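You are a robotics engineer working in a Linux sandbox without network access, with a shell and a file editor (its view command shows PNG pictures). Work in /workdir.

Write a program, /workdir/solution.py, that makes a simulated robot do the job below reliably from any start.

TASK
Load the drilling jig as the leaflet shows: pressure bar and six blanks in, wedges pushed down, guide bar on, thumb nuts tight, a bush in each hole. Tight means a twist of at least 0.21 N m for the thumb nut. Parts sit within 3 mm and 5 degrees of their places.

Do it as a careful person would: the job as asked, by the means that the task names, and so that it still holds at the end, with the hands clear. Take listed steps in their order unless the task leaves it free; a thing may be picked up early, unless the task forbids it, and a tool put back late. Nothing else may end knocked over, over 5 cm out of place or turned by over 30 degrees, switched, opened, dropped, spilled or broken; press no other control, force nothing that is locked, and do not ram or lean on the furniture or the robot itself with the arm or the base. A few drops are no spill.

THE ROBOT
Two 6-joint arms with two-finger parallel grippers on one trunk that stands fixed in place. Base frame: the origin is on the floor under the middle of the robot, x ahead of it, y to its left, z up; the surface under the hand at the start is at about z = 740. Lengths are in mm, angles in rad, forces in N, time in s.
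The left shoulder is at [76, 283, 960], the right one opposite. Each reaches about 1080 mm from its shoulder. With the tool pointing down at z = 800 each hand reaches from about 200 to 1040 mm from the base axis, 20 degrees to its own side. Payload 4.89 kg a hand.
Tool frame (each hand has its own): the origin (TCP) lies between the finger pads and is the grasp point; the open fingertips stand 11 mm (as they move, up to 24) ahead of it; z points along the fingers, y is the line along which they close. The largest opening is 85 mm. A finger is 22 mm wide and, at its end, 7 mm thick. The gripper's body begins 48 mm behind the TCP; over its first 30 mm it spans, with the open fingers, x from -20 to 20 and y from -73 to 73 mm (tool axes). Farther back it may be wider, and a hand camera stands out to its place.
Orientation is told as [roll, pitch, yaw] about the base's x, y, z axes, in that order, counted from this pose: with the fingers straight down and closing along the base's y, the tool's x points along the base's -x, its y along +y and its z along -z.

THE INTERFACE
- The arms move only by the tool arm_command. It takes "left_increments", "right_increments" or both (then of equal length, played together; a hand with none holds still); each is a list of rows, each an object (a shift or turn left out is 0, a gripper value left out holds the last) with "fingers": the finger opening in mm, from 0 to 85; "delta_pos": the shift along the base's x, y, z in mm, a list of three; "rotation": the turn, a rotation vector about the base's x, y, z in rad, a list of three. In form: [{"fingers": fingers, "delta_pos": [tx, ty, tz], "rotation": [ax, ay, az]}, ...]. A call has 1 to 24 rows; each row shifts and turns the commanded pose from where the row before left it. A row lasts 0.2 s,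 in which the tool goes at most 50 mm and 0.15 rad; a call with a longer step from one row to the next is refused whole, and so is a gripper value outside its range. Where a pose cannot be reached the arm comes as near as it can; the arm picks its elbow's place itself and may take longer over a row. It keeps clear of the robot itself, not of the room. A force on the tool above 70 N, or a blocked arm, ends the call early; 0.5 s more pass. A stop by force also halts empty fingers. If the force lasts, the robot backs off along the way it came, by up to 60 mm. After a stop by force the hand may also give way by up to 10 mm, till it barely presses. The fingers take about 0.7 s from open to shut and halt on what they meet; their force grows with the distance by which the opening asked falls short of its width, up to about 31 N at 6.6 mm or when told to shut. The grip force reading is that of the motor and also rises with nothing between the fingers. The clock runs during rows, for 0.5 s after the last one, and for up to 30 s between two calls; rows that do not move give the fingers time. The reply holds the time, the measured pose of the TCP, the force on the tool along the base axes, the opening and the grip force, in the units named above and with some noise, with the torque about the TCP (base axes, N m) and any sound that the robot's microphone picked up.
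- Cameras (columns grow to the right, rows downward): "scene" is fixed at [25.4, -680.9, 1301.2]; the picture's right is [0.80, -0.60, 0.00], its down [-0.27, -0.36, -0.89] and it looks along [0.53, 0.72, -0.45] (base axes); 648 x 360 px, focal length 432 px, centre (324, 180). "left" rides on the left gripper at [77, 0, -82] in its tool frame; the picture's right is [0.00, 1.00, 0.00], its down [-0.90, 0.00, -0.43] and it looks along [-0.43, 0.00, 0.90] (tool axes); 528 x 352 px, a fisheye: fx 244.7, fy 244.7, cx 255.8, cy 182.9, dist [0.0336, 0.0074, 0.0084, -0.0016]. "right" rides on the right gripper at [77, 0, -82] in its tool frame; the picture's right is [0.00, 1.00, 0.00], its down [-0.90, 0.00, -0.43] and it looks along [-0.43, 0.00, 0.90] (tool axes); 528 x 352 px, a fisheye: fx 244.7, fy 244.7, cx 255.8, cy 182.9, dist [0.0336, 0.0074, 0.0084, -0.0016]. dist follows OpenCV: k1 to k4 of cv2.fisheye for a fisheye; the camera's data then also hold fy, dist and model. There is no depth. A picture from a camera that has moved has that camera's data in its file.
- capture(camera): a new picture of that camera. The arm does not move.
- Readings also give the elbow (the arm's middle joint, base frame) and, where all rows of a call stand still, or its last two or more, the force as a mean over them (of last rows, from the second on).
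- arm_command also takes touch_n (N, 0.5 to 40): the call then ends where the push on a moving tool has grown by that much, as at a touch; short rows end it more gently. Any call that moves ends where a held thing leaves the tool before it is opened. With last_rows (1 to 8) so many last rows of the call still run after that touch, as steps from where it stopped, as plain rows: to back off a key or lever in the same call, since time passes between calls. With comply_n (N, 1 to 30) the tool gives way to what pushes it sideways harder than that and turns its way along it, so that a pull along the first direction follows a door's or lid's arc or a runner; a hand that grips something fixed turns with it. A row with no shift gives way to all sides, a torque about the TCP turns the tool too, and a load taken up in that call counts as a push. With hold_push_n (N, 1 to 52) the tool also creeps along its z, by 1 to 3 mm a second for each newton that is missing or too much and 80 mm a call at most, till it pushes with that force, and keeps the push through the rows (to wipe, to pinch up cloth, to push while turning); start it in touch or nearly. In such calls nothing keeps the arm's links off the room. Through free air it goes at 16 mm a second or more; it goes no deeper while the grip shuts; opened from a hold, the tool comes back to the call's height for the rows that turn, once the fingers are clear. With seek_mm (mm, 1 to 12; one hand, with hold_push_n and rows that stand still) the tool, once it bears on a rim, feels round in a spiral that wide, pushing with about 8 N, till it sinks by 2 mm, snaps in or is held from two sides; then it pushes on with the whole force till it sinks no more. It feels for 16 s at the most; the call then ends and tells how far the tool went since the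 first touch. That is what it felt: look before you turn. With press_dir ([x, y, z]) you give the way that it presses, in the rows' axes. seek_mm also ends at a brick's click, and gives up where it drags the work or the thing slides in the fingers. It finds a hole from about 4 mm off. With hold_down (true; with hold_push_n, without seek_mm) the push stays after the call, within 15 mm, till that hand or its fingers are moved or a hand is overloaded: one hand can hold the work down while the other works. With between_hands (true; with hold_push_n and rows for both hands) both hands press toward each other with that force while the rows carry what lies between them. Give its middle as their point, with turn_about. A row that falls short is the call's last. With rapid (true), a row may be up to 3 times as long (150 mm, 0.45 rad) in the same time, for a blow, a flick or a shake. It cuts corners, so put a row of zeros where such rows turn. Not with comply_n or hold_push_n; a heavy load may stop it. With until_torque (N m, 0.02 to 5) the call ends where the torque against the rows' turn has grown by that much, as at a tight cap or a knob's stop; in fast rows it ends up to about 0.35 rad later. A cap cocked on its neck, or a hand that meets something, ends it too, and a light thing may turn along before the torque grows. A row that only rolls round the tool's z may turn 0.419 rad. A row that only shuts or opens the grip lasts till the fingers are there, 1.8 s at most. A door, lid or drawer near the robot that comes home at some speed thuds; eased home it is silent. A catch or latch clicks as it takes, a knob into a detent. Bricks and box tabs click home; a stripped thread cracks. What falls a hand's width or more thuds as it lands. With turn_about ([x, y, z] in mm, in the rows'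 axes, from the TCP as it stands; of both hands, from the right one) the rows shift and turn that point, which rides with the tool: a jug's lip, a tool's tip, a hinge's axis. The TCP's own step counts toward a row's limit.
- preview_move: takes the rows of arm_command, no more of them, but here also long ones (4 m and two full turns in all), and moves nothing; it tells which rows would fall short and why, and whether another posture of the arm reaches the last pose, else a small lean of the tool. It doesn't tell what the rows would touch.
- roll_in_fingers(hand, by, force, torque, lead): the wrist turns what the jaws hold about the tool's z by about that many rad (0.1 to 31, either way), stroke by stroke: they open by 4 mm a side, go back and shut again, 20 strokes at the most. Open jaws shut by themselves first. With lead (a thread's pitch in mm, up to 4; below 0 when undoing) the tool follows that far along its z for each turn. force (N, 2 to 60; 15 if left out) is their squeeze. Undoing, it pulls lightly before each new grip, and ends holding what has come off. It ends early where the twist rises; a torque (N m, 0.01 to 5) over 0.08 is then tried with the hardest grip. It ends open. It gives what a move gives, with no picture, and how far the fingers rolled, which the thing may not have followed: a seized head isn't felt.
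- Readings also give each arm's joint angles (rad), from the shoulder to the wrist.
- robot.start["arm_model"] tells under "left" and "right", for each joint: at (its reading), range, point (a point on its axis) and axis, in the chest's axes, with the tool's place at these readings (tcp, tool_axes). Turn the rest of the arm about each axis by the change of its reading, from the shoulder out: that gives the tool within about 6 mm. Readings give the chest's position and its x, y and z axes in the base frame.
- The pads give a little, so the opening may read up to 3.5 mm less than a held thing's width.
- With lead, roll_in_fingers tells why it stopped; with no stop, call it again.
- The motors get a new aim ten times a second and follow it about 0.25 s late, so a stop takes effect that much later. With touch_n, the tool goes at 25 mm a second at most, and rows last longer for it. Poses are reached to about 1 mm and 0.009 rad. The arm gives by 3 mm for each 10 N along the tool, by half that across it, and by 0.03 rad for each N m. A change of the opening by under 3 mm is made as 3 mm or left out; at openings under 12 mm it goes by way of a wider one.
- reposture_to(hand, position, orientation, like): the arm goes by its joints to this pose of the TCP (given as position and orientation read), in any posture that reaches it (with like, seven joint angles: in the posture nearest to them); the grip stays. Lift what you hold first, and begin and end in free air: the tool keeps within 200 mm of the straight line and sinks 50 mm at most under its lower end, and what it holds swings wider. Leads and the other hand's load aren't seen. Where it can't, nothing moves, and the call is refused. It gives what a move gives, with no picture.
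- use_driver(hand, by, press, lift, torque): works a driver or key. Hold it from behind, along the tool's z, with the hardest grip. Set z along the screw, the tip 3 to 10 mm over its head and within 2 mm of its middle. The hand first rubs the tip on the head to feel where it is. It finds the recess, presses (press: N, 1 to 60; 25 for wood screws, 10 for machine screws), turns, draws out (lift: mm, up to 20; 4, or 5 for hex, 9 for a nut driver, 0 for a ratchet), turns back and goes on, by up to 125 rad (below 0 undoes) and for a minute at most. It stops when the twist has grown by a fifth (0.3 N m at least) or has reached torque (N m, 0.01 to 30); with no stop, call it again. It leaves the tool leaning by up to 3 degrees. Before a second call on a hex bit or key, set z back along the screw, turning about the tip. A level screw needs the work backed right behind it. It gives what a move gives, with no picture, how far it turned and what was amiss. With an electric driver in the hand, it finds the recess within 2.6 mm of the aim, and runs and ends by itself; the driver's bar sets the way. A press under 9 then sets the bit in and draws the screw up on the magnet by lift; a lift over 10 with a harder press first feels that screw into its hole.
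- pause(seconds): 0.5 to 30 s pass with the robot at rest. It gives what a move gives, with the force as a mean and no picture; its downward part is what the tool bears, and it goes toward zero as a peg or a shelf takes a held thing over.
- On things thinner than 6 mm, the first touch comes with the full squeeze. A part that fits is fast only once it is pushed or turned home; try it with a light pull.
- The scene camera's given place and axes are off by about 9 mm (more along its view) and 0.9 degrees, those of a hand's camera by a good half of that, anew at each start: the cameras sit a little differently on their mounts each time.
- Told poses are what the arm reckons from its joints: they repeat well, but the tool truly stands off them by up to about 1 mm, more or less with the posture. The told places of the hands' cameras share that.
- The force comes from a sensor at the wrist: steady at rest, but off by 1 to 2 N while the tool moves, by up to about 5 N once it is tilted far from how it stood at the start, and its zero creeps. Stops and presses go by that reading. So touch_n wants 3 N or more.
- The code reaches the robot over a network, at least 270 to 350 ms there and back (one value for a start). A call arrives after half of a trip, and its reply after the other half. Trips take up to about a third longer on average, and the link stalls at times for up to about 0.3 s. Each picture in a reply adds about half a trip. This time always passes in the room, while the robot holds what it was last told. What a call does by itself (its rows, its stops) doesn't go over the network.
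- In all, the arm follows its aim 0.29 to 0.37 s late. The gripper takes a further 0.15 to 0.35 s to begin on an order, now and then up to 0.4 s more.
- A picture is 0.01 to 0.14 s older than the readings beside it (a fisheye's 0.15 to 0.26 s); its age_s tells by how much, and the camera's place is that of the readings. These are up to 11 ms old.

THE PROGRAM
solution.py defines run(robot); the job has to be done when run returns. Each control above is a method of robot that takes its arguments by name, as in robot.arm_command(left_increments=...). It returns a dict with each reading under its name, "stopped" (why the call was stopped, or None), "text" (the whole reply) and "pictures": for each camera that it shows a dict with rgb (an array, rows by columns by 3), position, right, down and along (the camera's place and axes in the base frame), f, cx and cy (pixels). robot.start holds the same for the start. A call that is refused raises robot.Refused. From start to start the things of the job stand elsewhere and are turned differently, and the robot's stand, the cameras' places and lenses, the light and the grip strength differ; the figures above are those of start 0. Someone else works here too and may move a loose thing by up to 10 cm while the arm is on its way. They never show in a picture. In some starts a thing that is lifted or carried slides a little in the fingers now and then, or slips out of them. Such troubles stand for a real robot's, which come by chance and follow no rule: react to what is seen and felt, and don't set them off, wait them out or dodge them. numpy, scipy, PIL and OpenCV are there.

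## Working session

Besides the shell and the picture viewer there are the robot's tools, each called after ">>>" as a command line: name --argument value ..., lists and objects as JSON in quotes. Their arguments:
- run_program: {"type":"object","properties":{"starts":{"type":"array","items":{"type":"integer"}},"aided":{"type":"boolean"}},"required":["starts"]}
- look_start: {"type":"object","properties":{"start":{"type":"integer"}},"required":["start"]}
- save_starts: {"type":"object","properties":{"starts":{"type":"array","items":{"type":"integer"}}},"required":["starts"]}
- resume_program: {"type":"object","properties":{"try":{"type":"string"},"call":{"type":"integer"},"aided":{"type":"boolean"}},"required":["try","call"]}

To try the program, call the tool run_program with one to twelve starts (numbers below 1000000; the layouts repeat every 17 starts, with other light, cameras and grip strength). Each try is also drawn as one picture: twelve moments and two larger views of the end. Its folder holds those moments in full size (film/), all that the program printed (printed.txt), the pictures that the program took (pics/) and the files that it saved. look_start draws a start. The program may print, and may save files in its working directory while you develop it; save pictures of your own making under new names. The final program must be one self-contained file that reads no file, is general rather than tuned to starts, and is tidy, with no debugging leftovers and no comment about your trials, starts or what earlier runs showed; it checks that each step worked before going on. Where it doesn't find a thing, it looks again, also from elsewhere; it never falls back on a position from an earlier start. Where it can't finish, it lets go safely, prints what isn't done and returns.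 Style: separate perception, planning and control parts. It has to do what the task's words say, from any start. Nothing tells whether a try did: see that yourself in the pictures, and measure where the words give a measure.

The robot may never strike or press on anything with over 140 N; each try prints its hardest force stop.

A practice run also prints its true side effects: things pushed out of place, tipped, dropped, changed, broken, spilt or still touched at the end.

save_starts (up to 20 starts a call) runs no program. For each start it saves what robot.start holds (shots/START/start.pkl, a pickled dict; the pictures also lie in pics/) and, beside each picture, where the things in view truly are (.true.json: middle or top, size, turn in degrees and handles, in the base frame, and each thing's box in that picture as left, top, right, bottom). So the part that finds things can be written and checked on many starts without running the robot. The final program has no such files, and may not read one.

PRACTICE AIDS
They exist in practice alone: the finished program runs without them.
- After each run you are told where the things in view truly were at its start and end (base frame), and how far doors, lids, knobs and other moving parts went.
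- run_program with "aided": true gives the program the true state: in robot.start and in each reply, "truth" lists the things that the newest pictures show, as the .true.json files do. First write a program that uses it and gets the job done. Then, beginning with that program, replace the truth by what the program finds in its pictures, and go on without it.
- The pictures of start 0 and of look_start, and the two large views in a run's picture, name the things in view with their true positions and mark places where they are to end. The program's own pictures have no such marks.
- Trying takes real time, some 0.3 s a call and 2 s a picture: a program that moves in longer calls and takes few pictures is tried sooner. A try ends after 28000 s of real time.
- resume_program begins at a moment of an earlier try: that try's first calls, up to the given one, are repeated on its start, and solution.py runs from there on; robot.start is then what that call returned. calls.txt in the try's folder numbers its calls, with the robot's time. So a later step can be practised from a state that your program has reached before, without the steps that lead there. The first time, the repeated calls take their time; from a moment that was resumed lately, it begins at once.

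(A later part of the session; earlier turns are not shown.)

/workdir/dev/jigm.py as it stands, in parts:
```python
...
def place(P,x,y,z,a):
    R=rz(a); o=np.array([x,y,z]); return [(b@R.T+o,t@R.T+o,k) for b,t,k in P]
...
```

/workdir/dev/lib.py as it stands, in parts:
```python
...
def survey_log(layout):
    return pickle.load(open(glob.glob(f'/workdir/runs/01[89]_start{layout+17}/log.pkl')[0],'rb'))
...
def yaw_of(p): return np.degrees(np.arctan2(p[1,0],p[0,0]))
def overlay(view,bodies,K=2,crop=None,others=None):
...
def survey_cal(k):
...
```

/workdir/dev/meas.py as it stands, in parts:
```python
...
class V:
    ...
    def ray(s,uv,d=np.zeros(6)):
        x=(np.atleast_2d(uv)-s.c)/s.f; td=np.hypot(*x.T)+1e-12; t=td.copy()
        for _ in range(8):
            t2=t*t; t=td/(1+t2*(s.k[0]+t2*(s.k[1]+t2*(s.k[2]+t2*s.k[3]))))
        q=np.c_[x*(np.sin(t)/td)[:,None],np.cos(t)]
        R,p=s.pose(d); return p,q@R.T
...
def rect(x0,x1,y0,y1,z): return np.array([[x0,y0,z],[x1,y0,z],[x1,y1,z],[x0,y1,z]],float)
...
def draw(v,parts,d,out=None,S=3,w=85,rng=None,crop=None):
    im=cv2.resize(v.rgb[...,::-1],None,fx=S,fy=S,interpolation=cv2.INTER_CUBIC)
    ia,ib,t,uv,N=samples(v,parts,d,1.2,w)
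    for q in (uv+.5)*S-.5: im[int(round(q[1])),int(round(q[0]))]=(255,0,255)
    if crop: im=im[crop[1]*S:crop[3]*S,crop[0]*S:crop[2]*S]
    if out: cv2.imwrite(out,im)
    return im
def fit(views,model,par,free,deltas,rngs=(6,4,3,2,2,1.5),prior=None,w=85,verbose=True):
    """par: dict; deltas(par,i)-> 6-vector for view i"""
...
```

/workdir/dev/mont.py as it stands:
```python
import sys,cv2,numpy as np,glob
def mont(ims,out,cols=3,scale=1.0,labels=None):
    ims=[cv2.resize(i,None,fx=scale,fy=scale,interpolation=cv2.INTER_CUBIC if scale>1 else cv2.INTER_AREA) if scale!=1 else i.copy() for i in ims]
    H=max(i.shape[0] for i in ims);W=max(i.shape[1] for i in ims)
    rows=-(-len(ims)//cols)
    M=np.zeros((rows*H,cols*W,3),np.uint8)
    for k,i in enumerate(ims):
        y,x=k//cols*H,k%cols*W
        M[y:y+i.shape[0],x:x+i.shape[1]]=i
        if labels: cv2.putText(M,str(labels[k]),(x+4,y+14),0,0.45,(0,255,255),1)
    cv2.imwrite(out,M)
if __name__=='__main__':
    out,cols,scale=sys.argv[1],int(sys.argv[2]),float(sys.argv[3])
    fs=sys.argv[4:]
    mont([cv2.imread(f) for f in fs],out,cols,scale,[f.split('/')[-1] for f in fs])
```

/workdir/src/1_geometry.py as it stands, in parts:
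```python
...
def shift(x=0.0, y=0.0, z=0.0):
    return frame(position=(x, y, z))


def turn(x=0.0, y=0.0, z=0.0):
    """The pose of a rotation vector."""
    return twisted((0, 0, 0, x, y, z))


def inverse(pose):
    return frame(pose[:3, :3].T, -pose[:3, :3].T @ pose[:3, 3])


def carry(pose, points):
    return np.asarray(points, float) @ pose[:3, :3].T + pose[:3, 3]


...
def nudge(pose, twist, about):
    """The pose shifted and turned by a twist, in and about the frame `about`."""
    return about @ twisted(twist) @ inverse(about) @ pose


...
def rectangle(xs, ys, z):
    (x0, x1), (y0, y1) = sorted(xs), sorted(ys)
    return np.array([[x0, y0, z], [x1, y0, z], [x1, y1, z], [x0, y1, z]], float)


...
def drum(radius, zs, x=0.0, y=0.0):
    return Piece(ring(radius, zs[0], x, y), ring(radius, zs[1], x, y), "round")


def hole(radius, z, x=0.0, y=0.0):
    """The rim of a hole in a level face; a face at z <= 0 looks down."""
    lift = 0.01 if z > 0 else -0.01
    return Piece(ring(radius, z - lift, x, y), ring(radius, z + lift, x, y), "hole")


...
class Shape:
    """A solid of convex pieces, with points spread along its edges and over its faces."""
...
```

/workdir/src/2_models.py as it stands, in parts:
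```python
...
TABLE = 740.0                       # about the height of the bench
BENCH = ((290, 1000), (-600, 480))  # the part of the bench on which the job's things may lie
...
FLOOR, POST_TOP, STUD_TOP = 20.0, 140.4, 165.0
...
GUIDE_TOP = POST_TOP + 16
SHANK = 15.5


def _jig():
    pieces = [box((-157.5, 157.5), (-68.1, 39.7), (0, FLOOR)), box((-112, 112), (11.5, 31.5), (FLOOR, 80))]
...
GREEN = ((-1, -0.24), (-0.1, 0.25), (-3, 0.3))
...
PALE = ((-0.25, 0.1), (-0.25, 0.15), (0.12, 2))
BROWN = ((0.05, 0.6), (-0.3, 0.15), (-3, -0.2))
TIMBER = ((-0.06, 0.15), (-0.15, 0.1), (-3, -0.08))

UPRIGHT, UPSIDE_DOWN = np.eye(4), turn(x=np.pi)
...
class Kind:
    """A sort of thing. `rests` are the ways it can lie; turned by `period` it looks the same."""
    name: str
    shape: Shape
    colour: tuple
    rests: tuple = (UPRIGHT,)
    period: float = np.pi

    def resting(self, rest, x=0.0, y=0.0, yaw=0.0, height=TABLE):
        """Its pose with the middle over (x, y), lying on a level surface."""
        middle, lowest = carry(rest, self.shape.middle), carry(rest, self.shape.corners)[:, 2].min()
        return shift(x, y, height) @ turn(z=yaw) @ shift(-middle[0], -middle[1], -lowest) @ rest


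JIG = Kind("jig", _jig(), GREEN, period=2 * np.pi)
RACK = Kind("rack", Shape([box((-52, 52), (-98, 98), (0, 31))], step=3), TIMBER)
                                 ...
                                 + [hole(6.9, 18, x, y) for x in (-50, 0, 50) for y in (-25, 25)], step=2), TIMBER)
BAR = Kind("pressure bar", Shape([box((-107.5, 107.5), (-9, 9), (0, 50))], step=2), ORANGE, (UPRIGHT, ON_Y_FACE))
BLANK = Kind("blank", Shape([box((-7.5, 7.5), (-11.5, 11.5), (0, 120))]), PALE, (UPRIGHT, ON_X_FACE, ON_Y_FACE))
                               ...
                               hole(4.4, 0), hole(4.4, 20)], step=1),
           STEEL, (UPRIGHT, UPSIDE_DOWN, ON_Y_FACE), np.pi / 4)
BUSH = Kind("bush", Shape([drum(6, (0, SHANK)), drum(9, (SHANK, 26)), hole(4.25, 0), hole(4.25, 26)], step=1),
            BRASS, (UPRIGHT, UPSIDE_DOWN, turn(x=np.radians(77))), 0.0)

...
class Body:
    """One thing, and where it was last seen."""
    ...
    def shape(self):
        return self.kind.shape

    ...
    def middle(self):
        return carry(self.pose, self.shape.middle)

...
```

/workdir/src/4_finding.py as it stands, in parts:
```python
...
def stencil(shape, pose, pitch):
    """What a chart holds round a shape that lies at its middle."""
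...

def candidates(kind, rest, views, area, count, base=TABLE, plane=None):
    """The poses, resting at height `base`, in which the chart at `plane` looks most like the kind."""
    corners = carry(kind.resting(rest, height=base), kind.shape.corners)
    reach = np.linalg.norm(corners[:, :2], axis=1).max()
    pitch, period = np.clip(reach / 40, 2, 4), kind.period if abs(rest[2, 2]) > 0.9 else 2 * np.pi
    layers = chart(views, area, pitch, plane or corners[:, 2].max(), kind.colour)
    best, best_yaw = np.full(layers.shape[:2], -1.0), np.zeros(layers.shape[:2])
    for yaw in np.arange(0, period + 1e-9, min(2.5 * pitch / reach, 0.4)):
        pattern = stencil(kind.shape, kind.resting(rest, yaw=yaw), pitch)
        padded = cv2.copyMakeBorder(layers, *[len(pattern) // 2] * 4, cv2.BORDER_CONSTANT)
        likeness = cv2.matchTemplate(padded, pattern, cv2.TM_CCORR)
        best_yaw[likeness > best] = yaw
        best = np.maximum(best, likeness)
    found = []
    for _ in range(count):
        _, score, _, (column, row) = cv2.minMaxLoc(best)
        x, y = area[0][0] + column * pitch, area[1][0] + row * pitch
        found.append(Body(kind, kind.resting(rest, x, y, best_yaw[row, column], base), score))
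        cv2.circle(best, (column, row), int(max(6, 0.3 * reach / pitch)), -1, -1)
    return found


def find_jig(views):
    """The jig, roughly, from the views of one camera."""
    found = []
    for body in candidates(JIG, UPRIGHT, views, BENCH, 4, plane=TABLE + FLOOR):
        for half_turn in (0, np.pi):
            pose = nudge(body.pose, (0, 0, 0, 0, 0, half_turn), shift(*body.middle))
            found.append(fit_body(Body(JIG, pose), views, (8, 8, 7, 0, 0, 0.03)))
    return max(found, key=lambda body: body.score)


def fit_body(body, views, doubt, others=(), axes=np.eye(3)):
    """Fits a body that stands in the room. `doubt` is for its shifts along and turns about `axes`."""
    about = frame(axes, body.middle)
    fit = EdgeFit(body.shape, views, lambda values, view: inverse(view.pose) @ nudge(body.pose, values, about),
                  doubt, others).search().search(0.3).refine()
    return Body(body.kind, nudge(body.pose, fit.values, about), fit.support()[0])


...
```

```bash
cd /workdir; cat > /tmp/a.py <<'E'
exec(open('/workdir/dev/lib.py').read())
cv2.setNumThreads(1)
for k in range(int(sys.argv[1]),17,2):
    V,jig,T=survey_cal(k); t=time.process_time(); print('layout',k)
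    for kind,rest,n,plane,name in((BAR,UPRIGHT,2,None,'pressure bar'),(GUIDE,UPRIGHT,2,None,'guide bar'),(BOARD,UPRIGHT,2,None,''),(RACK,UPRIGHT,2,None,''),(BLANK,UPRIGHT,8,None,'slat blank'),(NUT,UPRIGHT,4,None,''),(BUSH,UPRIGHT,8,TABLE+20,'drill bush')):
        C=candidates(kind,rest,V,BENCH,n,base=TABLE+6*(kind is BLANK),plane=plane); s=''
        for c in C:
            f=fit_body(c,V,(3,3,0,0,0,min(4/kind.shape.radius,.3)*(kind.period>0)),[jig])
            d=min([np.linalg.norm(f.middle[:2]-x['centre'][:2]) for x in T if x['name']==name],default=-1)
            s+=f' {c.score:.2f}/{f.score:.2f}'+('' if d<0 else '+' if d<8 else 'X')
        print('  ',kind.name[:5],s)
    print('   t',round(time.process_time()-t))
E
export OMP_NUM_THREADS=1 OPENBLAS_NUM_THREADS=1; python3 /tmp/a.py 0 > /tmp/o0 & python3 /tmp/a.py 1 >/tmp/o1; wait; for n in press guide 'bush  ' rack blank thumb; do cat /tmp/o0 /tmp/o1 | grep "^   $n" | cut -c9- | paste -s -d'|' | fold -w 2000; echo; done; grep ' t ' /tmp/o0 | head -2
```

```text
  0.70/0.81+ 0.57/0.58X|  0.67/0.84+ 0.53/0.66X|  0.70/0.80+ 0.53/0.60X|  0.70/0.81+ 0.59/0.63X|  0.68/0.83+ 0.57/0.67X|  0.71/0.81+ 0.58/0.60X|  0.71/0.82+ 0.56/0.57X|  0.66/0.80+ 0.53/0.62X|  0.67/0.84+ 0.53/0.56X|  0.73/0.83+ 0.59/0.61X|  0.79/0.81+ 0.66/0.60X|  0.66/0.80+ 0.53/0.54X|  0.58/0.83+ 0.44/0.61X|  0.68/0.83+ 0.54/0.61X|  0.74/0.83+ 0.61/0.59X|  0.67/0.80+ 0.53/0.57X|  0.67/0.80+ 0.56/0.59X

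  0.72/0.88+ 0.53/0.66X|  0.74/0.84+ 0.56/0.53X|  0.76/0.82+ 0.54/0.52X|  0.69/0.83+ 0.51/0.51X|  0.74/0.89+ 0.53/0.57X|  0.77/0.86+ 0.55/0.51X|  0.79/0.91+ 0.57/0.52X|  0.72/0.82+ 0.54/0.50X|  0.72/0.87+ 0.52/0.53X|  0.81/0.88+ 0.60/0.58X|  0.69/0.86+ 0.50/0.55X|  0.67/0.78+ 0.50/0.50X|  0.76/0.86+ 0.55/0.55X|  0.80/0.90+ 0.56/0.55X|  0.70/0.86+ 0.50/0.57X|  0.68/0.84+ 0.51/0.50X|  0.78/0.92+ 0.55/0.54X

  0.21/0.33 0.19/0.04| 0.59/0.57+ 0.54/0.59+ 0.50/0.68+ 0.47/0.68+ 0.46/0.66+ 0.45/0.69+ 0.29/0.16X 0.28/0.29X|  0.27/0.39 0.26/0.32| 0.69/0.66+ 0.55/0.51+ 0.52/0.51+ 0.49/0.67+ 0.47/0.64+ 0.46/0.71+ 0.31/0.22X 0.29/0.25X|  0.23/0.26 0.23/0.16| 0.56/0.70+ 0.55/0.48+ 0.55/0.68+ 0.54/0.50+ 0.50/0.45+ 0.48/0.58+ 0.29/0.26X 0.28/0.27X|  0.24/0.28 0.22/0.09| 0.66/0.62+ 0.55/0.64+ 0.52/0.60+ 0.50/0.47+ 0.49/0.44+ 0.46/0.73+ 0.29/0.22X 0.29/0.26X|  0.22/0.11 0.19/0.07| 0.69/0.65+ 0.61/0.63+ 0.55/0.69+ 0.53/0.70+ 0.49/0.71+ 0.29/0.12+ 0.29/0.19X 0.28/0.16X|  0.23/0.14 0.22/0.19| 0.56/0.53+ 0.54/0.50X 0.53/0.60X 0.51/0.45+ 0.44/0.51+ 0.30/0.25X 0.29/0.24X 0.28/0.29X|  0.24/0.37 0.23/0.13| 0.54/0.53+ 0.54/0.66+ 0.52/0.49+ 0.51/0.56+ 0.48/0.52+ 0.46/0.67+ 0.30/0.21X 0.29/0.35X|  0.23/0.19 0.23/0.29| 0.59/0.51+ 0.55/0.53+ 0.54/0.67+ 0.51/0.46+ 0.51/0.66+ 0.45/0.74+ 0.28/0.18X 0.26/0.25X|  0.23/0.19 0.23/0.06| 0.56/0.54+ 0.52/0.65+ 0.52/0.54+ 0.51/0.62+ 0.50/0.63+ 0.42/0.64+ 0.32/0.23X 0.30/0.26X|  0.25/0.37 0.25/0.41| 0.58/0.52+ 0.53/0.70+ 0.52/0.64+ 0.48/0.55+ 0.46/0.64+ 0.30/0.18X 0.30/0.15X 0.29/0.25X|  0.22/0.33 0.22/0.07| 0.59/0.67+ 0.57/0.51+ 0.53/0.72+ 0.53/0.45+ 0.52/0.72+ 0.48/0.67+ 0.34/0.26X 0.30/0.18X|  0.24/0.34 0.22/0.37| 0.65/0.56+ 0.61/0.70+ 0.53/0.62+ 0.51/0.49+ 0.50/0.47+ 0.45/0.49+ 0.28/0.18X 0.26/0.23X|  0.23/0.23 0.23/0.21| 0.51/0.63+ 0.50/0.49+ 0.50/0.62+ 0.47/0.46+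 0.45/0.60+ 0.37/0.52+ 0.30/0.22X 0.29/0.30X|  0.24/0.31 0.22/0.26| 0.69/0.64+ 0.64/0.66+ 0.60/0.68+ 0.51/0.55+ 0.51/0.59+ 0.45/0.70+ 0.30/0.24X 0.29/0.29X|  0.26/0.25 0.24/0.25| 0.70/0.67+ 0.57/0.67+ 0.54/0.71+ 0.52/0.50+ 0.48/0.74+ 0.47/0.67+ 0.30/0.19X 0.28/0.26X|  0.24/0.34 0.24/0.40| 0.56/0.66+ 0.52/0.60+ 0.47/0.47+ 0.46/0.53+ 0.46/0.50+ 0.35/0.26+ 0.29/0.20X 0.27/0.22X|  0.23/0.36 0.22/0.41| 0.60/0.66+ 0.56/0.64+ 0.53/0.55+ 0.51/0.53+ 0.46/0.69+ 0.45/0.52+ 0.29/0.18X 0.28/0.09X

 0.30/0.24 0.30/0.30| 0.33/0.35 0.29/0.22| 0.31/0.34 0.29/0.30| 0.30/0.33 0.28/0.40| 0.26/0.51 0.26/0.17| 0.30/0.19 0.29/0.55| 0.32/0.31 0.30/0.21| 0.35/0.28 0.30/0.34| 0.31/0.28 0.30/0.24| 0.31/0.33 0.30/0.35| 0.25/0.29 0.25/0.24| 0.33/0.37 0.30/0.22| 0.32/0.28 0.30/0.20| 0.30/0.31 0.30/0.25| 0.29/0.39 0.28/0.33| 0.29/0.38 0.27/0.31| 0.29/0.43 0.26/0.11

  0.73/0.37+ 0.72/0.37+ 0.72/0.41+ 0.71/0.37+ 0.71/0.43+ 0.68/0.39+ 0.38/0.10X 0.34/0.06X|  0.76/0.47+ 0.76/0.47+ 0.76/0.39+ 0.74/0.39+ 0.71/0.37+ 0.66/0.45+ 0.38/0.18X 0.34/0.06X|  0.72/0.39+ 0.72/0.36+ 0.72/0.34+ 0.71/0.46+ 0.71/0.38+ 0.70/0.37+ 0.35/0.16X 0.35/0.08X|  0.77/0.34+ 0.77/0.34+ 0.76/0.36+ 0.75/0.40+ 0.69/0.27+ 0.68/0.33+ 0.36/0.11X 0.31/0.10X|  0.76/0.38+ 0.74/0.43+ 0.72/0.37+ 0.72/0.41+ 0.70/0.38+ 0.69/0.38+ 0.40/0.02X 0.34/0.00X|  0.78/0.36+ 0.76/0.38+ 0.76/0.39+ 0.76/0.39+ 0.74/0.38+ 0.72/0.29+ 0.37/0.14X 0.35/0.11X|  0.73/0.39+ 0.73/0.36+ 0.73/0.35+ 0.72/0.42+ 0.71/0.32+ 0.67/0.46+ 0.35/0.13X 0.32/0.11X|  0.75/0.38+ 0.75/0.40+ 0.74/0.37+ 0.73/0.36+ 0.72/0.38+ 0.72/0.41+ 0.37/0.09X 0.36/0.06X|  0.74/0.36+ 0.72/0.36+ 0.70/0.31+ 0.70/0.43+ 0.68/0.39+ 0.65/0.36+ 0.35/0.06X 0.33/0.48X|  0.77/0.43+ 0.77/0.38+ 0.75/0.34+ 0.73/0.42+ 0.72/0.42+ 0.72/0.30+ 0.36/0.11X 0.34/0.08X|  0.77/0.44+ 0.75/0.42+ 0.73/0.42+ 0.72/0.47+ 0.72/0.37+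 0.71/0.40+ 0.37/0.11X 0.35/0.16X|  0.80/0.29+ 0.79/0.33+ 0.79/0.44+ 0.78/0.32+ 0.77/0.33+ 0.73/0.28+ 0.34/0.11X 0.32/0.12X|  0.76/0.34+ 0.75/0.35+ 0.74/0.36+ 0.74/0.35+ 0.72/0.27+ 0.71/0.37+ 0.39/0.12X 0.35/0.13X|  0.71/0.31+ 0.71/0.37+ 0.70/0.32+ 0.70/0.39+ 0.68/0.38+ 0.62/0.29+ 0.37/0.08X 0.34/0.07X|  0.80/0.38+ 0.79/0.37+ 0.77/0.33+ 0.76/0.41+ 0.76/0.29+ 0.66/0.38+ 0.37/0.12X 0.31/0.06X|  0.80/0.39+ 0.78/0.37+ 0.77/0.38+ 0.76/0.33+ 0.76/0.33+ 0.72/0.36+ 0.37/0.08X 0.34/0.10X|  0.73/0.34+ 0.72/0.42+ 0.72/0.38+ 0.72/0.30+ 0.61/0.38+ 0.58/0.30+ 0.37/0.09X 0.34/0.09X

  0.63/0.70 0.52/0.61 0.24/0.13 0.23/0.23|  0.58/0.66 0.55/0.62 0.26/0.66 0.24/0.14|  0.69/0.67 0.66/0.68 0.22/0.20 0.22/0.13|  0.69/0.65 0.58/0.59 0.22/0.21 0.22/0.13|  0.70/0.67 0.64/0.64 0.29/0.13 0.23/0.63|  0.67/0.64 0.64/0.66 0.29/0.14 0.22/0.10|  0.67/0.69 0.54/0.59 0.26/0.16 0.24/0.13|  0.65/0.64 0.65/0.61 0.23/0.62 0.23/0.19|  0.69/0.69 0.60/0.63 0.26/0.22 0.24/0.64|  0.67/0.66 0.66/0.66 0.24/0.15 0.22/0.66|  0.61/0.66 0.54/0.61 0.33/0.10 0.23/0.58|  0.66/0.66 0.57/0.61 0.24/0.11 0.24/0.15|  0.59/0.63 0.55/0.58 0.21/0.27 0.20/0.12|  0.62/0.62 0.58/0.61 0.23/0.23 0.22/0.18|  0.68/0.66 0.67/0.67 0.25/0.21 0.22/0.23|  0.66/0.61 0.65/0.62 0.23/0.61 0.23/0.10|  0.52/0.61 0.52/0.61 0.23/0.15 0.23/0.11

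   t 9
   t 8
```

```bash
cd /workdir; cat > /tmp/a.py <<'E'
exec(open('/workdir/dev/lib.py').read())
import meas
k=1
L=survey_log(k); V,jig,T=survey_cal(k)
sc=meas.V(L[0]['reply']['pictures']['scene'])
def on(v,uv,z):
    p,r=v.ray(np.array(uv,float)); return p+r[0]*(z-p[2])/r[0,2]
def conv(v):
    P=v.pose; return meas.V(dict(rgb=v.rgb,right=P[:3,0],down=P[:3,1],along=P[:3,2],position=P[:3,3],f=v.focal[0],cx=v.centre[0]+.5,cy=v.centre[1]+.5,dist=v.bend[::-1][1:]))
MV=[conv(v) for v in V]
a=on(MV[3],(253,235),740); b=on(MV[3],(437,228),740); print(a,b,on(sc,(394,213),740),on(sc,(428,203),740))
for uv in((437,97),(316,78)):
    p,r=sc.ray(np.array(uv,float))
    for y in(a[1],b[1]): print(uv,p+r[0]*(y-p[1])/r[0,1])
def model(p):
    s,c=np.sin(p['lean']/100),np.cos(p['lean']/100); w=p['W']/2; L=p['L']
    return meas.place([(meas.rect(0,1,-w,w,0),meas.rect(L*s,L*s+1,-w,w,L*c),'flat')],p['x'],p['y'],740,p['a']/100)
par=dict(x=(a[0]+b[0])/2,y=(a[1]+b[1])/2,a=0,W=abs(a[1]-b[1]),L=290,lean=35)
for L0 in (270,290,310):
  par['L']=L0
  p=meas.fit(MV,model,par,list(par),lambda p,i:np.zeros(6),rngs=(8,8,6,4,3,2,2),verbose=False); print({k:round(float(v),1) for k,v in p.items() if k!='_sd'},p['_sd']['L'])
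mont([meas.draw(v,model(p),np.zeros(6),S=1) for v in (MV[3],MV[6],MV[7])]+[meas.draw(sc,model(p),np.zeros(6),S=1,w=None)],'v/a.png',2,1.4)
E
python3 /tmp/a.py
```

```text
[ 905.647 -154.036  740.   ] [910.752 288.138 740.   ] [ 912.589 -142.237  740.   ] [1021.962 -172.623  740.   ]
(437, 97) [1054.207 -154.036 1015.51 ]
(437, 97) [1795.836  288.138  825.753]
(316, 78) [ 630.987 -154.036 1116.041]
(316, 78) [1065.262  288.138  999.293]Traceback (most recent call last):
  File "/tmp/a.py", line 21, in <module>
    p=meas.fit(MV,model,par,list(par),lambda p,i:np.zeros(6),rngs=(8,8,6,4,3,2,2),verbose=False); print({k:round(float(v),1) for k,v in p.items() if k!='_sd'},p['_sd']['L'])
  File "/workdir/dev/meas.py", line 107, in fit
    parts=model(par); obs=[]
  File "/tmp/a.py", line 17, in model
    return meas.place([(meas.rect(0,1,-w,w,0),meas.rect(L*s,L*s+1,-w,w,L*c),'flat')],p['x'],p['y'],740,p['a']/100)
           ^^^^^^^^^^
AttributeError: module 'meas' has no attribute 'place'
```

View /workdir/v/a.png

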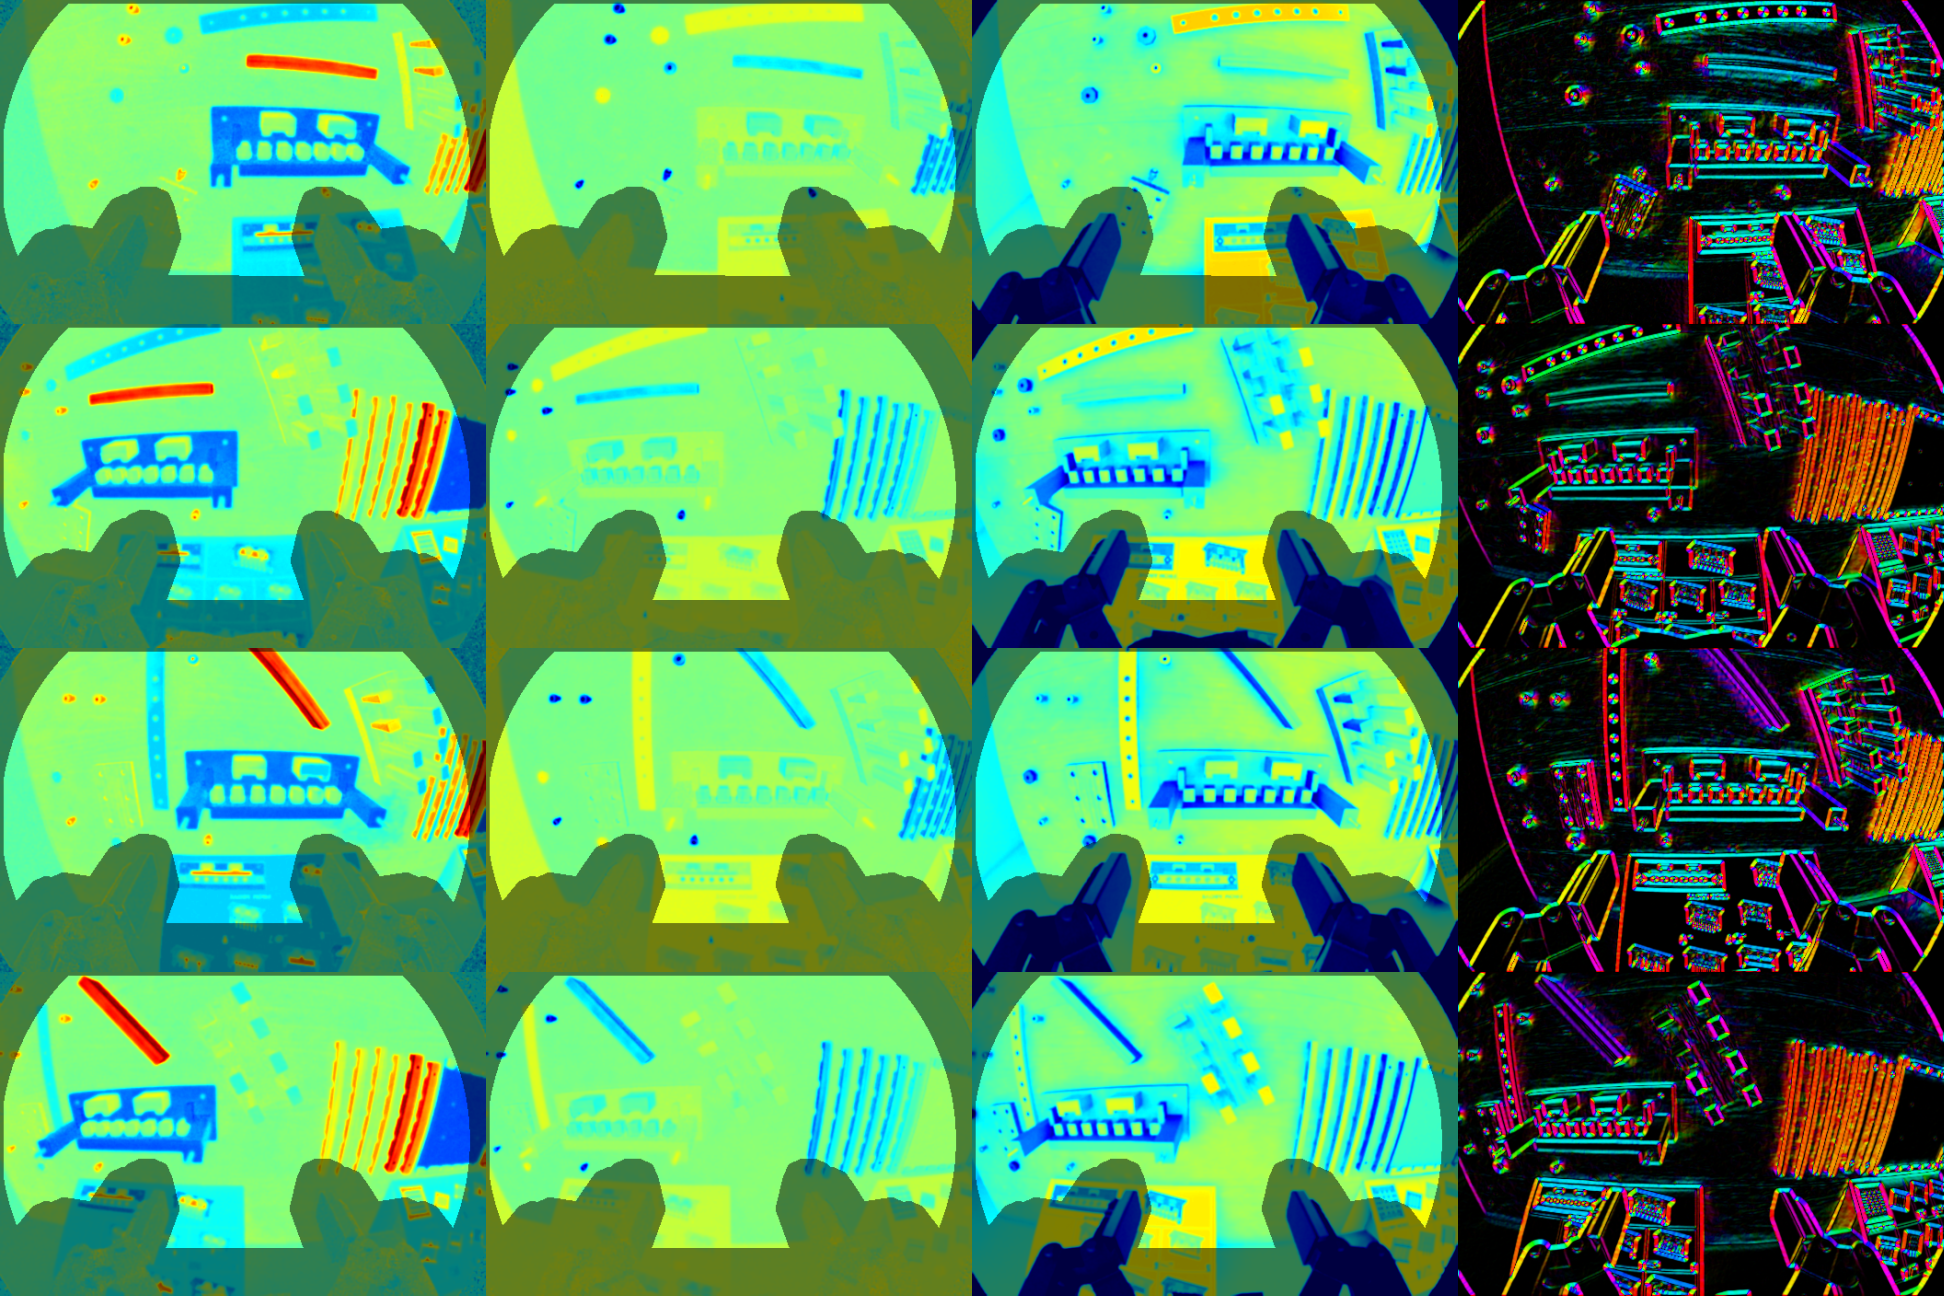

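```bash
cd /workdir; sed -i 's/meas.place/jigm.place/; s/^import meas/import meas,jigm/; s/L=290,lean=35/L=290,lean=50/; s/(270,290,310)/(295,305,315)/' /tmp/a.py; python3 /tmp/a.py | tail -3
```

```text
{'x': 906.6, 'y': 58.6, 'a': 0.8, 'W': 426.9, 'L': 294.8, 'lean': 46.6, '_mad': 0.3} 2.2360679735426476
{'x': 906.6, 'y': 58.7, 'a': 0.8, 'W': 426.9, 'L': 304.8, 'lean': 46.7, '_mad': 0.3} 2.236067968246423
{'x': 906.6, 'y': 58.7, 'a': 0.8, 'W': 426.9, 'L': 314.8, 'lean': 46.5, '_mad': 0.3} 2.236067969681445
```

```bash
cd /workdir; python3 - <<'E'
s=open('src/2_models.py').read()
s=s.replace('''TIMBER = ((-0.06, 0.15), (-0.15, 0.1), (-3, -0.08))
''','''DARK = ((-0.12, 0.25), (-0.2, 0.15), (-3, -0.35))
''')
s=s.replace('''    """A sort of thing. `rests` are the ways it can lie; turned by `period` it looks the same."""''','''    """A sort of thing.

    `rests` are the ways in which it can lie, and turned by `period` it looks the same. It is found
    by the colour and outline of its `marks`, or else of its whole shape, `sink` under their top.
    """''').replace('''    period: float = np.pi
''','''    period: float = np.pi
    marks: Shape = None
    sink: float = 0.0
''')
a=s.index('JIG = Kind'); b=s.index('BAR = Kind')
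s=s[:a]+'''JIG = Kind("jig", _jig(), GREEN, marks=Shape([box((-157.5, 157.5), (-68.1, 39.7), (0, FLOOR))]))
LEAFLET = Kind("leaflet", Shape([Piece(rectangle((0, 280), (-213.5, 213.5), 0),
                                       rectangle((139, 141), (-213.5, 213.5), 277))], step=5),
               SILVER, marks=Shape([box((0, 24), (-213.5, 213.5), (0, 1))]))
RACK = Kind("rack", Shape([box((-52, 52), (-98, 98), (0, 31))], step=3), PALE,
            marks=Shape([box((x - 7.5, x + 7.5), (y - 11.5, y + 11.5), (0, 120 + SLOT_FLOOR)) for x, y in SLOTS]))
BOARD = Kind("bush board", Shape([box((-68, 68), (-42, 42), (0, 18))]
                                 + [hole(6.9, 18, *place) for place in BOARD_HOLES], step=2),
             DARK, marks=Shape([drum(6.9, (0, 18), *place) for place in BOARD_HOLES]))
'''+s[b:]
s=s.replace("SHANK = 15.5\n","""SHANK = 15.5
SLOTS, SLOT_FLOOR = list(itertools.product((-28, 28), (-72, -24, 24, 72))), 6.0
BOARD_HOLES = list(itertools.product((-50, 0, 50), (-25, 25)))
""").replace("ON_Y_FACE), np.pi / 4)","ON_Y_FACE), np.pi / 4, sink=2)").replace("np.radians(77))), 0.0)","np.radians(77))), 0.0, sink=6)")
open('src/2_models.py','w').write(s)
s=open('src/4_finding.py').read()
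s=s.replace('''def candidates(kind, rest, views, area, count, base=TABLE, plane=None):
    """The poses, resting at height `base`, in which the chart at `plane` looks most like the kind."""
    corners = carry(kind.resting(rest, height=base), kind.shape.corners)
''','''def candidates(kind, rest, views, area, count):
    """The poses on the bench in which the views look most like the kind."""
    sought = replace(kind, shape=kind.marks or kind.shape)
    corners = carry(sought.resting(rest), sought.shape.corners)
''').replace("plane or corners[:, 2].max(),","corners[:, 2].max() - kind.sink,").replace("stencil(kind.shape, kind.resting(rest, yaw=yaw), pitch)","stencil(sought.shape, sought.resting(rest, yaw=yaw), pitch)").replace("kind.resting(rest, x, y, best_yaw[row, column], base)","sought.resting(rest, x, y, best_yaw[row, column])")
a=s.index('def find_jig'); b=s.index('def fit_body')
s=s[:a]+'''def find_fixture(kind, views, doubt, count=1, others=()):
    """The jig, the leaflet, the rack or the board, whichever way round it stands."""
    found = []
    for body in candidates(kind, UPRIGHT, views, BENCH, count):
        for half_turn in (0, np.pi):
            pose = nudge(body.pose, (0, 0, 0, 0, 0, half_turn), shift(*carry(body.pose, kind.marks.middle)))
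            fitted = fit_body(Body(kind, pose), views, doubt, others)
            found.append(Body(kind, fitted.pose, (body.score + fitted.score) / 2))
    return max(found, key=lambda body: body.score)


'''+s[b:]
open('src/4_finding.py','w').write(s)
E
cat > /tmp/a.py <<'E'
exec(open('/workdir/dev/lib.py').read())
cv2.setNumThreads(1)
for k in range(int(sys.argv[1]),17,2):
    V,jig,T=survey_cal(k); t=time.process_time(); s=f'{k:2}'; B=[jig]
    for kind in(LEAFLET,RACK,BOARD):
        C=candidates(kind,UPRIGHT,V,BENCH,3); f=find_fixture(kind,V,(4,4,0,0,0,.03),2,[jig]); B.append(f)
        s+=f' | {[round(c.score,2) for c in C]} {f.score:.2f} {f.pose[:2,3].round()} {yaw_of(f.pose):.0f}'
    print(s,[t['yaw'] for t in T if 'blank' in t['name']][0],round(time.process_time()-t))
    cv2.imwrite(f'/tmp/ov{k:02}.png',overlay(V[3],B,1))
E
export OMP_NUM_THREADS=1 OPENBLAS_NUM_THREADS=1; python3 /tmp/a.py 0 > /tmp/o0 & python3 /tmp/a.py 1 >/tmp/o1; wait; cat /tmp/o0 /tmp/o1
```

```text
 0 | [0.5, 0.4, 0.4] 0.60 [796.  51.] -0 | [0.54, 0.45, 0.39] 0.57 [546. 259.] -88 | [0.73, 0.49, 0.48] 0.74 [ 652. -286.] -0 -88.0 9
 2 | [0.54, 0.43, 0.43] 0.66 [896. -74.] -0 | [0.53, 0.45, 0.38] 0.55 [611. 134.] 119 | [0.68, 0.47, 0.46] 0.69 [ 752. -383.] 180 -61.0 9
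 4 | [0.48, 0.4, 0.4] 0.61 [788.  50.] 4 | [0.52, 0.44, 0.37] 0.52 [502. 241.] -85 | [0.69, 0.48, 0.48] 0.70 [ 651. -332.] 180 -85.0 9
 6 | [0.48, 0.39, 0.38] 0.61 [844.  67.] -1 | [0.54, 0.46, 0.39] 0.52 [658. 224.] -72 | [0.71, 0.47, 0.46] 0.69 [ 702. -331.] 180 -72.0 9
 8 | [0.43, 0.36, 0.36] 0.55 [753.  63.] 6 | [0.53, 0.46, 0.37] 0.52 [535. 290.] 70 | [0.71, 0.47, 0.47] 0.73 [ 653. -288.] -0 -109.0 9
10 | [0.54, 0.52, 0.47] 0.45 [ 490. -102.] -178 | [0.55, 0.49, 0.39] 0.55 [571. 263.] 89 | [0.71, 0.47, 0.47] 0.69 [ 660. -286.] 180 -91.0 9
12 | [0.52, 0.43, 0.41] 0.64 [854. -46.] -0 | [0.52, 0.46, 0.36] 0.53 [624. 259.] -95 | [0.74, 0.49, 0.47] 0.71 [ 706. -332.] -0 -95.0 9
14 | [0.46, 0.41, 0.38] 0.57 [796. -30.] 0 | [0.56, 0.46, 0.38] 0.55 [491. 201.] -84 | [0.69, 0.46, 0.46] 0.69 [ 654. -332.] -0 -84.0 9
16 | [0.48, 0.4, 0.39] 0.60 [807.  82.] 1 | [0.48, 0.43, 0.35] 0.48 [582. 321.] -81 | [0.7, 0.47, 0.47] 0.72 [ 657. -233.] 180 -81.0 9
 1 | [0.54, 0.51, 0.51] 0.65 [907.  59.] 0 | [0.55, 0.47, 0.37] 0.55 [584. 224.] 110 | [0.66, 0.46, 0.45] 0.67 [ 885. -292.] 154 -70.0 9
 3 | [0.42, 0.36, 0.36] 0.55 [741. 146.] -5 | [0.54, 0.43, 0.36] 0.54 [514. 237.] 112 | [0.71, 0.47, 0.47] 0.71 [ 650. -281.] -180 -68.0 9
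 5 | [0.52, 0.44, 0.41] 0.60 [846. -34.] 0 | [0.53, 0.47, 0.38] 0.51 [676. 231.] 63 | [0.69, 0.46, 0.46] 0.68 [ 703. -335.] -180 -117.0 9
 7 | [0.47, 0.4, 0.39] 0.58 [842. -19.] -1 | [0.51, 0.45, 0.37] 0.54 [586. 249.] -81 | [0.68, 0.47, 0.46] 0.69 [ 703. -336.] 0 -81.0 9
 9 | [0.52, 0.51, 0.48] 0.45 [ 364. -101.] -157 | [0.53, 0.44, 0.4] 0.53 [672. 202.] -87 | [0.7, 0.47, 0.47] 0.70 [ 654. -384.] -0 -87.0 9
11 | [0.48, 0.43, 0.39] 0.58 [846.  16.] -0 | [0.55, 0.46, 0.39] 0.58 [695. 272.] -79 | [0.68, 0.49, 0.49] 0.69 [ 703. -285.] 0 -79.0 9
13 | [0.49, 0.43, 0.41] 0.61 [851.  16.] -0 | [0.55, 0.46, 0.39] 0.56 [576. 297.] 104 | [0.68, 0.47, 0.47] 0.67 [ 708. -285.] 180 -76.0 9
15 | [0.51, 0.51, 0.49] 0.44 [454. -86.] 179 | [0.54, 0.45, 0.38] 0.53 [702. 287.] -108 | [0.7, 0.47, 0.46] 0.69 [ 701. -286.] -0 -108.0 9
```

```bash
cd /workdir; cat > /tmp/a.py <<'E'
exec(open('/workdir/dev/lib.py').read())
for k in (0,1,2,3,4,8,14):
    V,jig,T=survey_cal(k)
    rack=find_fixture(RACK,V,(4,4,0,0,0,.03),1,[jig])
    B=[Body(BLANK,shift(*t['centre'][:2],746)@turn(z=np.radians(t['yaw']))) for t in T if 'blank' in t['name']]
    B=[fit_body(b,V,(3,3,0,0,0,.02),[rack]+[o for o in B if o is not b]) for b in B]
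    s=''
    for t in T:
        if 'wedge' not in t['name']: continue
        for name,(a,b) in dict(sym=(-3.85,3.85),back=(.3,8),front=(-8,-.3)).items():
            K=replace(WEDGE,shape=Shape([Piece(rectangle((-12.5,12.5),(a,b),0),rectangle((-12.5,12.5),(-8,8),80))]))
            w=fit_body(Body(K,shift(*t['centre'][:2],746)@turn(z=np.radians(t['yaw']))),V,(3,3,0,0,0,.02),[rack]+B)
            s+=f' {name} {w.score:.2f} {carry(inverse(rack.pose),w.pose[:3,3])[:2].round(1)}'
        s+='\n '
    print(k,s,[carry(inverse(rack.pose),b.pose[:3,3])[:2].round(1).tolist() for b in B])
E
python3 /tmp/a.py
```

```text
0  sym 0.61 [ 28.2 -71.9] back 0.57 [ 28.3 -72.7] front 0.57 [ 28.3 -71.3]
  sym 0.53 [ 28.2 -23.9] back 0.49 [ 28.2 -24.5] front 0.48 [ 28.3 -23.4]
  [[-28.0, -71.6], [-27.9, -23.9], [-27.8, 24.2], [-27.7, 72.2], [28.1, 24.0], [28.2, 72.1]]
1  sym 0.58 [-28.   72.4] back 0.55 [-27.8  72.9] front 0.54 [-28.2  71.9]
  sym 0.57 [-28.1  24.5] back 0.56 [-27.8  25.1] front 0.54 [-28.3  24. ]
  [[28.0, 72.4], [28.0, 24.6], [27.9, -23.3], [28.0, -71.3], [-28.2, -23.4], [-28.0, -71.3]]
2  sym 0.52 [-28.3  72.1] back 0.52 [-27.9  72.6] front 0.50 [-28.5  71.6]
  sym 0.50 [-28.3  24.1] back 0.51 [-27.9  24.6] front 0.46 [-28.5  23.6]
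  [[28.0, 71.9], [28.0, 23.9], [28.1, -23.8], [27.8, -71.8], [-28.3, -23.8], [-28.1, -71.8]]
3  sym 0.52 [-28.2  72. ] back 0.50 [-28.1  72.5] front 0.49 [-28.5  71.4]
  sym 0.51 [-28.4  24.2] back 0.49 [-28.3  24.6] front 0.49 [-28.8  23.8]
  [[27.9, 72.2], [27.8, 24.0], [27.8, -23.9], [27.7, -71.9], [-28.3, -23.8], [-28.3, -71.9]]
4  sym 0.55 [ 28. -72.] back 0.52 [ 27.9 -72.6] front 0.49 [ 28.  -71.4]
  sym 0.50 [ 28.  -24.1] back 0.47 [ 28.  -25.5] front 0.46 [ 28.1 -23.5]
  [[-28.2, -71.9], [-28.1, -24.1], [-28.0, 23.9], [-28.0, 71.9], [27.9, 23.9], [27.9, 71.9]]
8  sym 0.57 [-28.8  71.9] back 0.50 [-29.   72.5] front 0.53 [-27.9  71.4]
  sym 0.50 [-28.4  24.3] back 0.47 [-28.8  24.7] front 0.46 [-28.2  23.8]
  [[27.6, 72.4], [27.7, 24.2], [27.7, -23.5], [27.6, -71.7], [-28.4, -23.6], [-28.3, -71.8]]
14  sym 0.50 [ 28.4 -72.1] back 0.47 [ 28.4 -72.6] front 0.46 [ 28.5 -71.4]
  sym 0.50 [ 28.3 -24.1] back 0.48 [ 28.2 -24.5] front 0.45 [ 28.5 -23.7]
  [[-27.7, -72.4], [-27.8, -24.3], [-27.9, 23.6], [-27.9, 71.6], [28.1, 23.9], [28.0, 71.8]]
```

```bash
cd /workdir; python3 - <<'E'
import pickle
L=pickle.load(open('runs/009_start0/log.pkl','rb'))
seen=None
for i,e in enumerate(L):
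    w=[(t['centre'],t['yaw'],t['tilt'],t['foot_top_z']) for t in e['reply'].get('truth',[]) if 'wedge' in t['name'] or 'pressure' in t['name']]
    if w!=seen and len(w)==3: print(i,w)
    seen=w
print([(t['centre'],t['yaw'],t['tilt'],t['foot_top_z']) for t in L[-1]['reply']['truth'] if 'blank' in t['name']])
E
cat runs/009_start0/printed.txt | grep -i -n "wedge\|push" | cut -c1-230 | head -30; ls runs/009_start0 runs/008_start0 runs/007_start0
```

```text
runs/007_start0:
calls.txt
film
film.png
log.pkl
pics
printed.txt
solution.py

runs/008_start0:
calls.txt
film
film.png
log.pkl
pics
printed.txt
solution.py

runs/009_start0:
calls.txt
film
film.png
log.pkl
pics
printed.txt
solution.pyTraceback (most recent call last):
  File "<stdin>", line 8, in <module>
KeyError: 'truth'
```

```bash
cd /workdir; for r in 005 006 007 008; do grep -h -i "wedge" runs/${r}_start0/printed.txt | cut -c1-200 | tail -12; echo; done; grep -l wedge dev/ex*.py; cat dev/ex4.py | head -60
```

```text
      truth clamping wedge [476.0, 229.0, 966.0] -88.0 0 [926.0, 1006.0]
      truth clamping wedge [524.0, 230.0, 786.0] -88.0 0 [746.0, 826.0]
      truth clamping wedge [603.0, -31.0, 806.0] -90.0 0 [766.0, 846.0]
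      truth clamping wedge [603.0, -31.0, 806.0] -90.0 1 [766.0, 846.0]
      truth clamping wedge [525.0, 231.0, 966.0] -88.0 1 [926.0, 1006.0]
      truth clamping wedge [603.0, -31.0, 806.0] -90.0 1 [766.0, 846.0]
      truth clamping wedge [603.0, 71.0, 806.0] -90.0 1 [766.0, 847.0]
      truth clamping wedge [603.0, -31.0, 806.0] -90.0 1 [766.0, 846.0]
      truth clamping wedge [603.0, 71.0, 806.0] -90.0 1 [766.0, 847.0]

      truth clamping wedge [603.0, -31.0, 806.0] -90.0 2 [766.0, 846.0]
      truth clamping wedge [603.0, 71.0, 806.0] -90.0 2 [765.0, 846.0]
      truth clamping wedge [603.0, -31.0, 806.0] -90.0 2 [765.0, 846.0]
      truth clamping wedge [603.0, 71.0, 806.0] -90.0 2 [766.0, 846.0]

{'stopped': None, 'time': 347.1, 'chest position': [-0.0, 0.1, 960.0], 'chest axes': [[1.0, 0.0, 0.0], [0.0, 1.0, 0.0], [0.0, 0.0, 1.0]], 'fingers rolled': 6.301, 'strokes': 4, 'truth': [{'name': 'pre
{'stopped': None, 'time': 378.8, 'chest position': [-0.0, 0.1, 960.0], 'chest axes': [[1.0, 0.0, 0.0], [0.0, 1.0, 0.0], [0.0, 0.0, 1.0]], 'fingers rolled': 6.301, 'strokes': 4, 'truth': [{'name': 'pre
{'stopped': None, 'time': 411.8, 'chest position': [-0.0, 0.1, 960.0], 'chest axes': [[1.0, 0.0, 0.0], [0.0, 1.0, 0.0], [0.0, 0.0, 1.0]], 'fingers rolled': 6.301, 'strokes': 4, 'truth': [{'name': 'pre


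dev/ex3.py
dev/ex4.py
def run(robot):
    r=robot.arm_command(left_increments=[{'delta_pos':[0,0,0]}]); robot.start=r
    R=Arm(robot,'right');L=Arm(robot,'left')
    for u in (-51,51):
        L.move(J(u,-37,170),rpy(),f=0)
        L.move(J(u,-37,125),step=5,touch_n=5,still=0,tag='down')
        for k in range(5): L.by([0,0,-2.5],tag='push')
        L.by([0,0,40]); L.shot(['clamping wedge','pressure bar','slat blank'])
    L.by([0,0,100]);L.move([500,350,1050],f=85)
    a=np.radians(-3.91)
    c=np.array([621.8,-195.8,0]); off=-30
    g=c+rz(a)@[off,0,0]
    R.move(g+[0,0,1000],rpy(0,0,a),f=44); R.move(g+[0,0,742.5+23.7],step=25); R.shot(['guide bar']); R.grip(0)
    R.by([0,0,30],step=10); R.shot(['guide bar']); R.by([0,0,200],step=25); R.shot(['guide bar'])
    R.move(J(off,0,260),rpy(0,0,JA)); R.move(J(off,0,175+26.2),step=20); R.shot(['guide bar']); L.shot(); R.shot(cam='scene')
    R.move(J(off,0,136+26.2),step=3,touch_n=6,still=0,tag='down'); R.shot(['guide bar']);R.shot(cam='scene')
    save()
```

```bash
cd /workdir; grep -l preview dev/*.py; grep -h -i "preview\|fall short\|falls short" runs/*/printed.txt | cut -c1-400 | head; python3 - <<'E'
import pickle
S=pickle.load(open('shots/0/start.pkl','rb'))
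for h in('left','right'):
    m=S['arm_model'][h]
    print(h,m if not isinstance(m,dict) else '')
    if isinstance(m,dict):
        for k,v in m.items():
            if isinstance(v,list) and isinstance(v[0],dict):
                for j in v: print('  ',j)
            else: print('  ',k,v)
E
cat runs/*/printed.txt | grep -o "the call was stopped[^']*\|stopped[^']*'[^']*'" | sed 's/[0-9.]\+/N/g' | sort | uniq -c | sort -rn | head; head -5 runs/009_start0/calls.txt | cut -c1-250; grep -h -o "\] [0-9.]* [0-9.-]* [a-z][a-zA-Z ,;:0-9.]*\[" runs/*/printed.txt | sed 's/[0-9.-]\+/N/g' | sort | uniq -c
```

```text
dev/ex2.py
{'stopped': None, 'text': 'right hand would fall short: row 1, 2, 3 (row 1: the arm would meet the other arm; short by 165.0 mm and 0.593 rad; no clear posture reaches the last pose from here)', 'right hand would fall short': 'row 1, 2, 3 (row 1: the arm would meet the other arm; short by 165.0 mm and 0.593 rad; no clear posture reaches the last pose from here)', 'pictures': {}}
left 
   at [-0.11676, 0.16947, 0.0, 1.43484, 1.60448, 1.57027, -0.11694]
   range [[-2.96706, 2.96706], [-1.65806, 1.95477], [0.0, 0.0], [0.03491, 2.86234], [-1.15192, 4.76475], [-2.96706, 2.96706], [-3.05433, 3.05433]]
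   point [[60.0, 420.0, 0.0], [76.1, 282.9, 0.0], [76.1, 282.9, 0.0], [132.0, 421.4, 418.9], [521.1, 467.0, 405.7], [535.9, 340.9, 405.7], [635.3, 352.5, 305.8]]
   axis [[0.0, 0.0, -1.0], [-0.1164, 0.9932, 0.0], [0.0, 0.0, 0.0], [-0.1164, 0.9932, 0.0], [0.1164, -0.9932, 0.0], [0.9932, 0.1164, 0.0], [-0.0001, 0.0006, 1.0]]
   slides [False, False, False, False, False, False, False]
   tcp [635.3, 352.4, 163.7]
   tool_axes [[-1.0, 0.0002, -0.0001], [0.0002, 1.0, -0.0006], [0.0001, -0.0006, -1.0]]
right 
   at [0.14731, -0.02391, 0.0, 1.61949, 1.59558, 1.57045, 0.14748]
   range [[-2.96706, 2.96706], [-1.65806, 1.95477], [0.0, 0.0], [0.03491, 2.86234], [-1.15192, 4.76475], [-2.96706, 2.96706], [-3.05433, 3.05433]]
   point [[60.0, -420.0, 0.0], [39.7, -283.5, 0.0], [39.7, -283.5, 0.0], [49.0, -414.6, 424.9], [436.6, -357.0, 415.1], [418.0, -231.4, 415.1], [516.9, -216.7, 315.1]]
   axis [[0.0, 0.0, 1.0], [-0.1468, 0.9892, 0.0], [0.0, 0.0, 0.0], [-0.1468, 0.9892, 0.0], [0.1468, -0.9892, 0.0], [-0.9892, -0.1468, 0.0001], [-0.0001, 0.0003, -1.0]]
   slides [False, False, False, False, False, False, False]
   tcp [516.8, -216.7, 173.1]
   tool_axes [[-1.0, 0.0002, 0.0001], [0.0002, 1.0, 0.0003], [-0.0001, 0.0003, -1.0]]
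      5 stopped': None, '
      3 stopped': '
      2 stopped in row N (right hand): it sank and bears again, or is held from two sides; the commanded pose is now the measured one ['the right tool went since the first touch: [N, N, -N]'
      1 stopped', '
      1 stopped in row N (right hand): it sank and bears again, or is held from two sides; the commanded pose is now the measured one ['the right tool went since the first touch: [N, -N, -N]'
1 3.0 s arm_command
2 5.4 s arm_command
3 5.8 s capture
4 7.5 s arm_command
5 10.1 s arm_command
```

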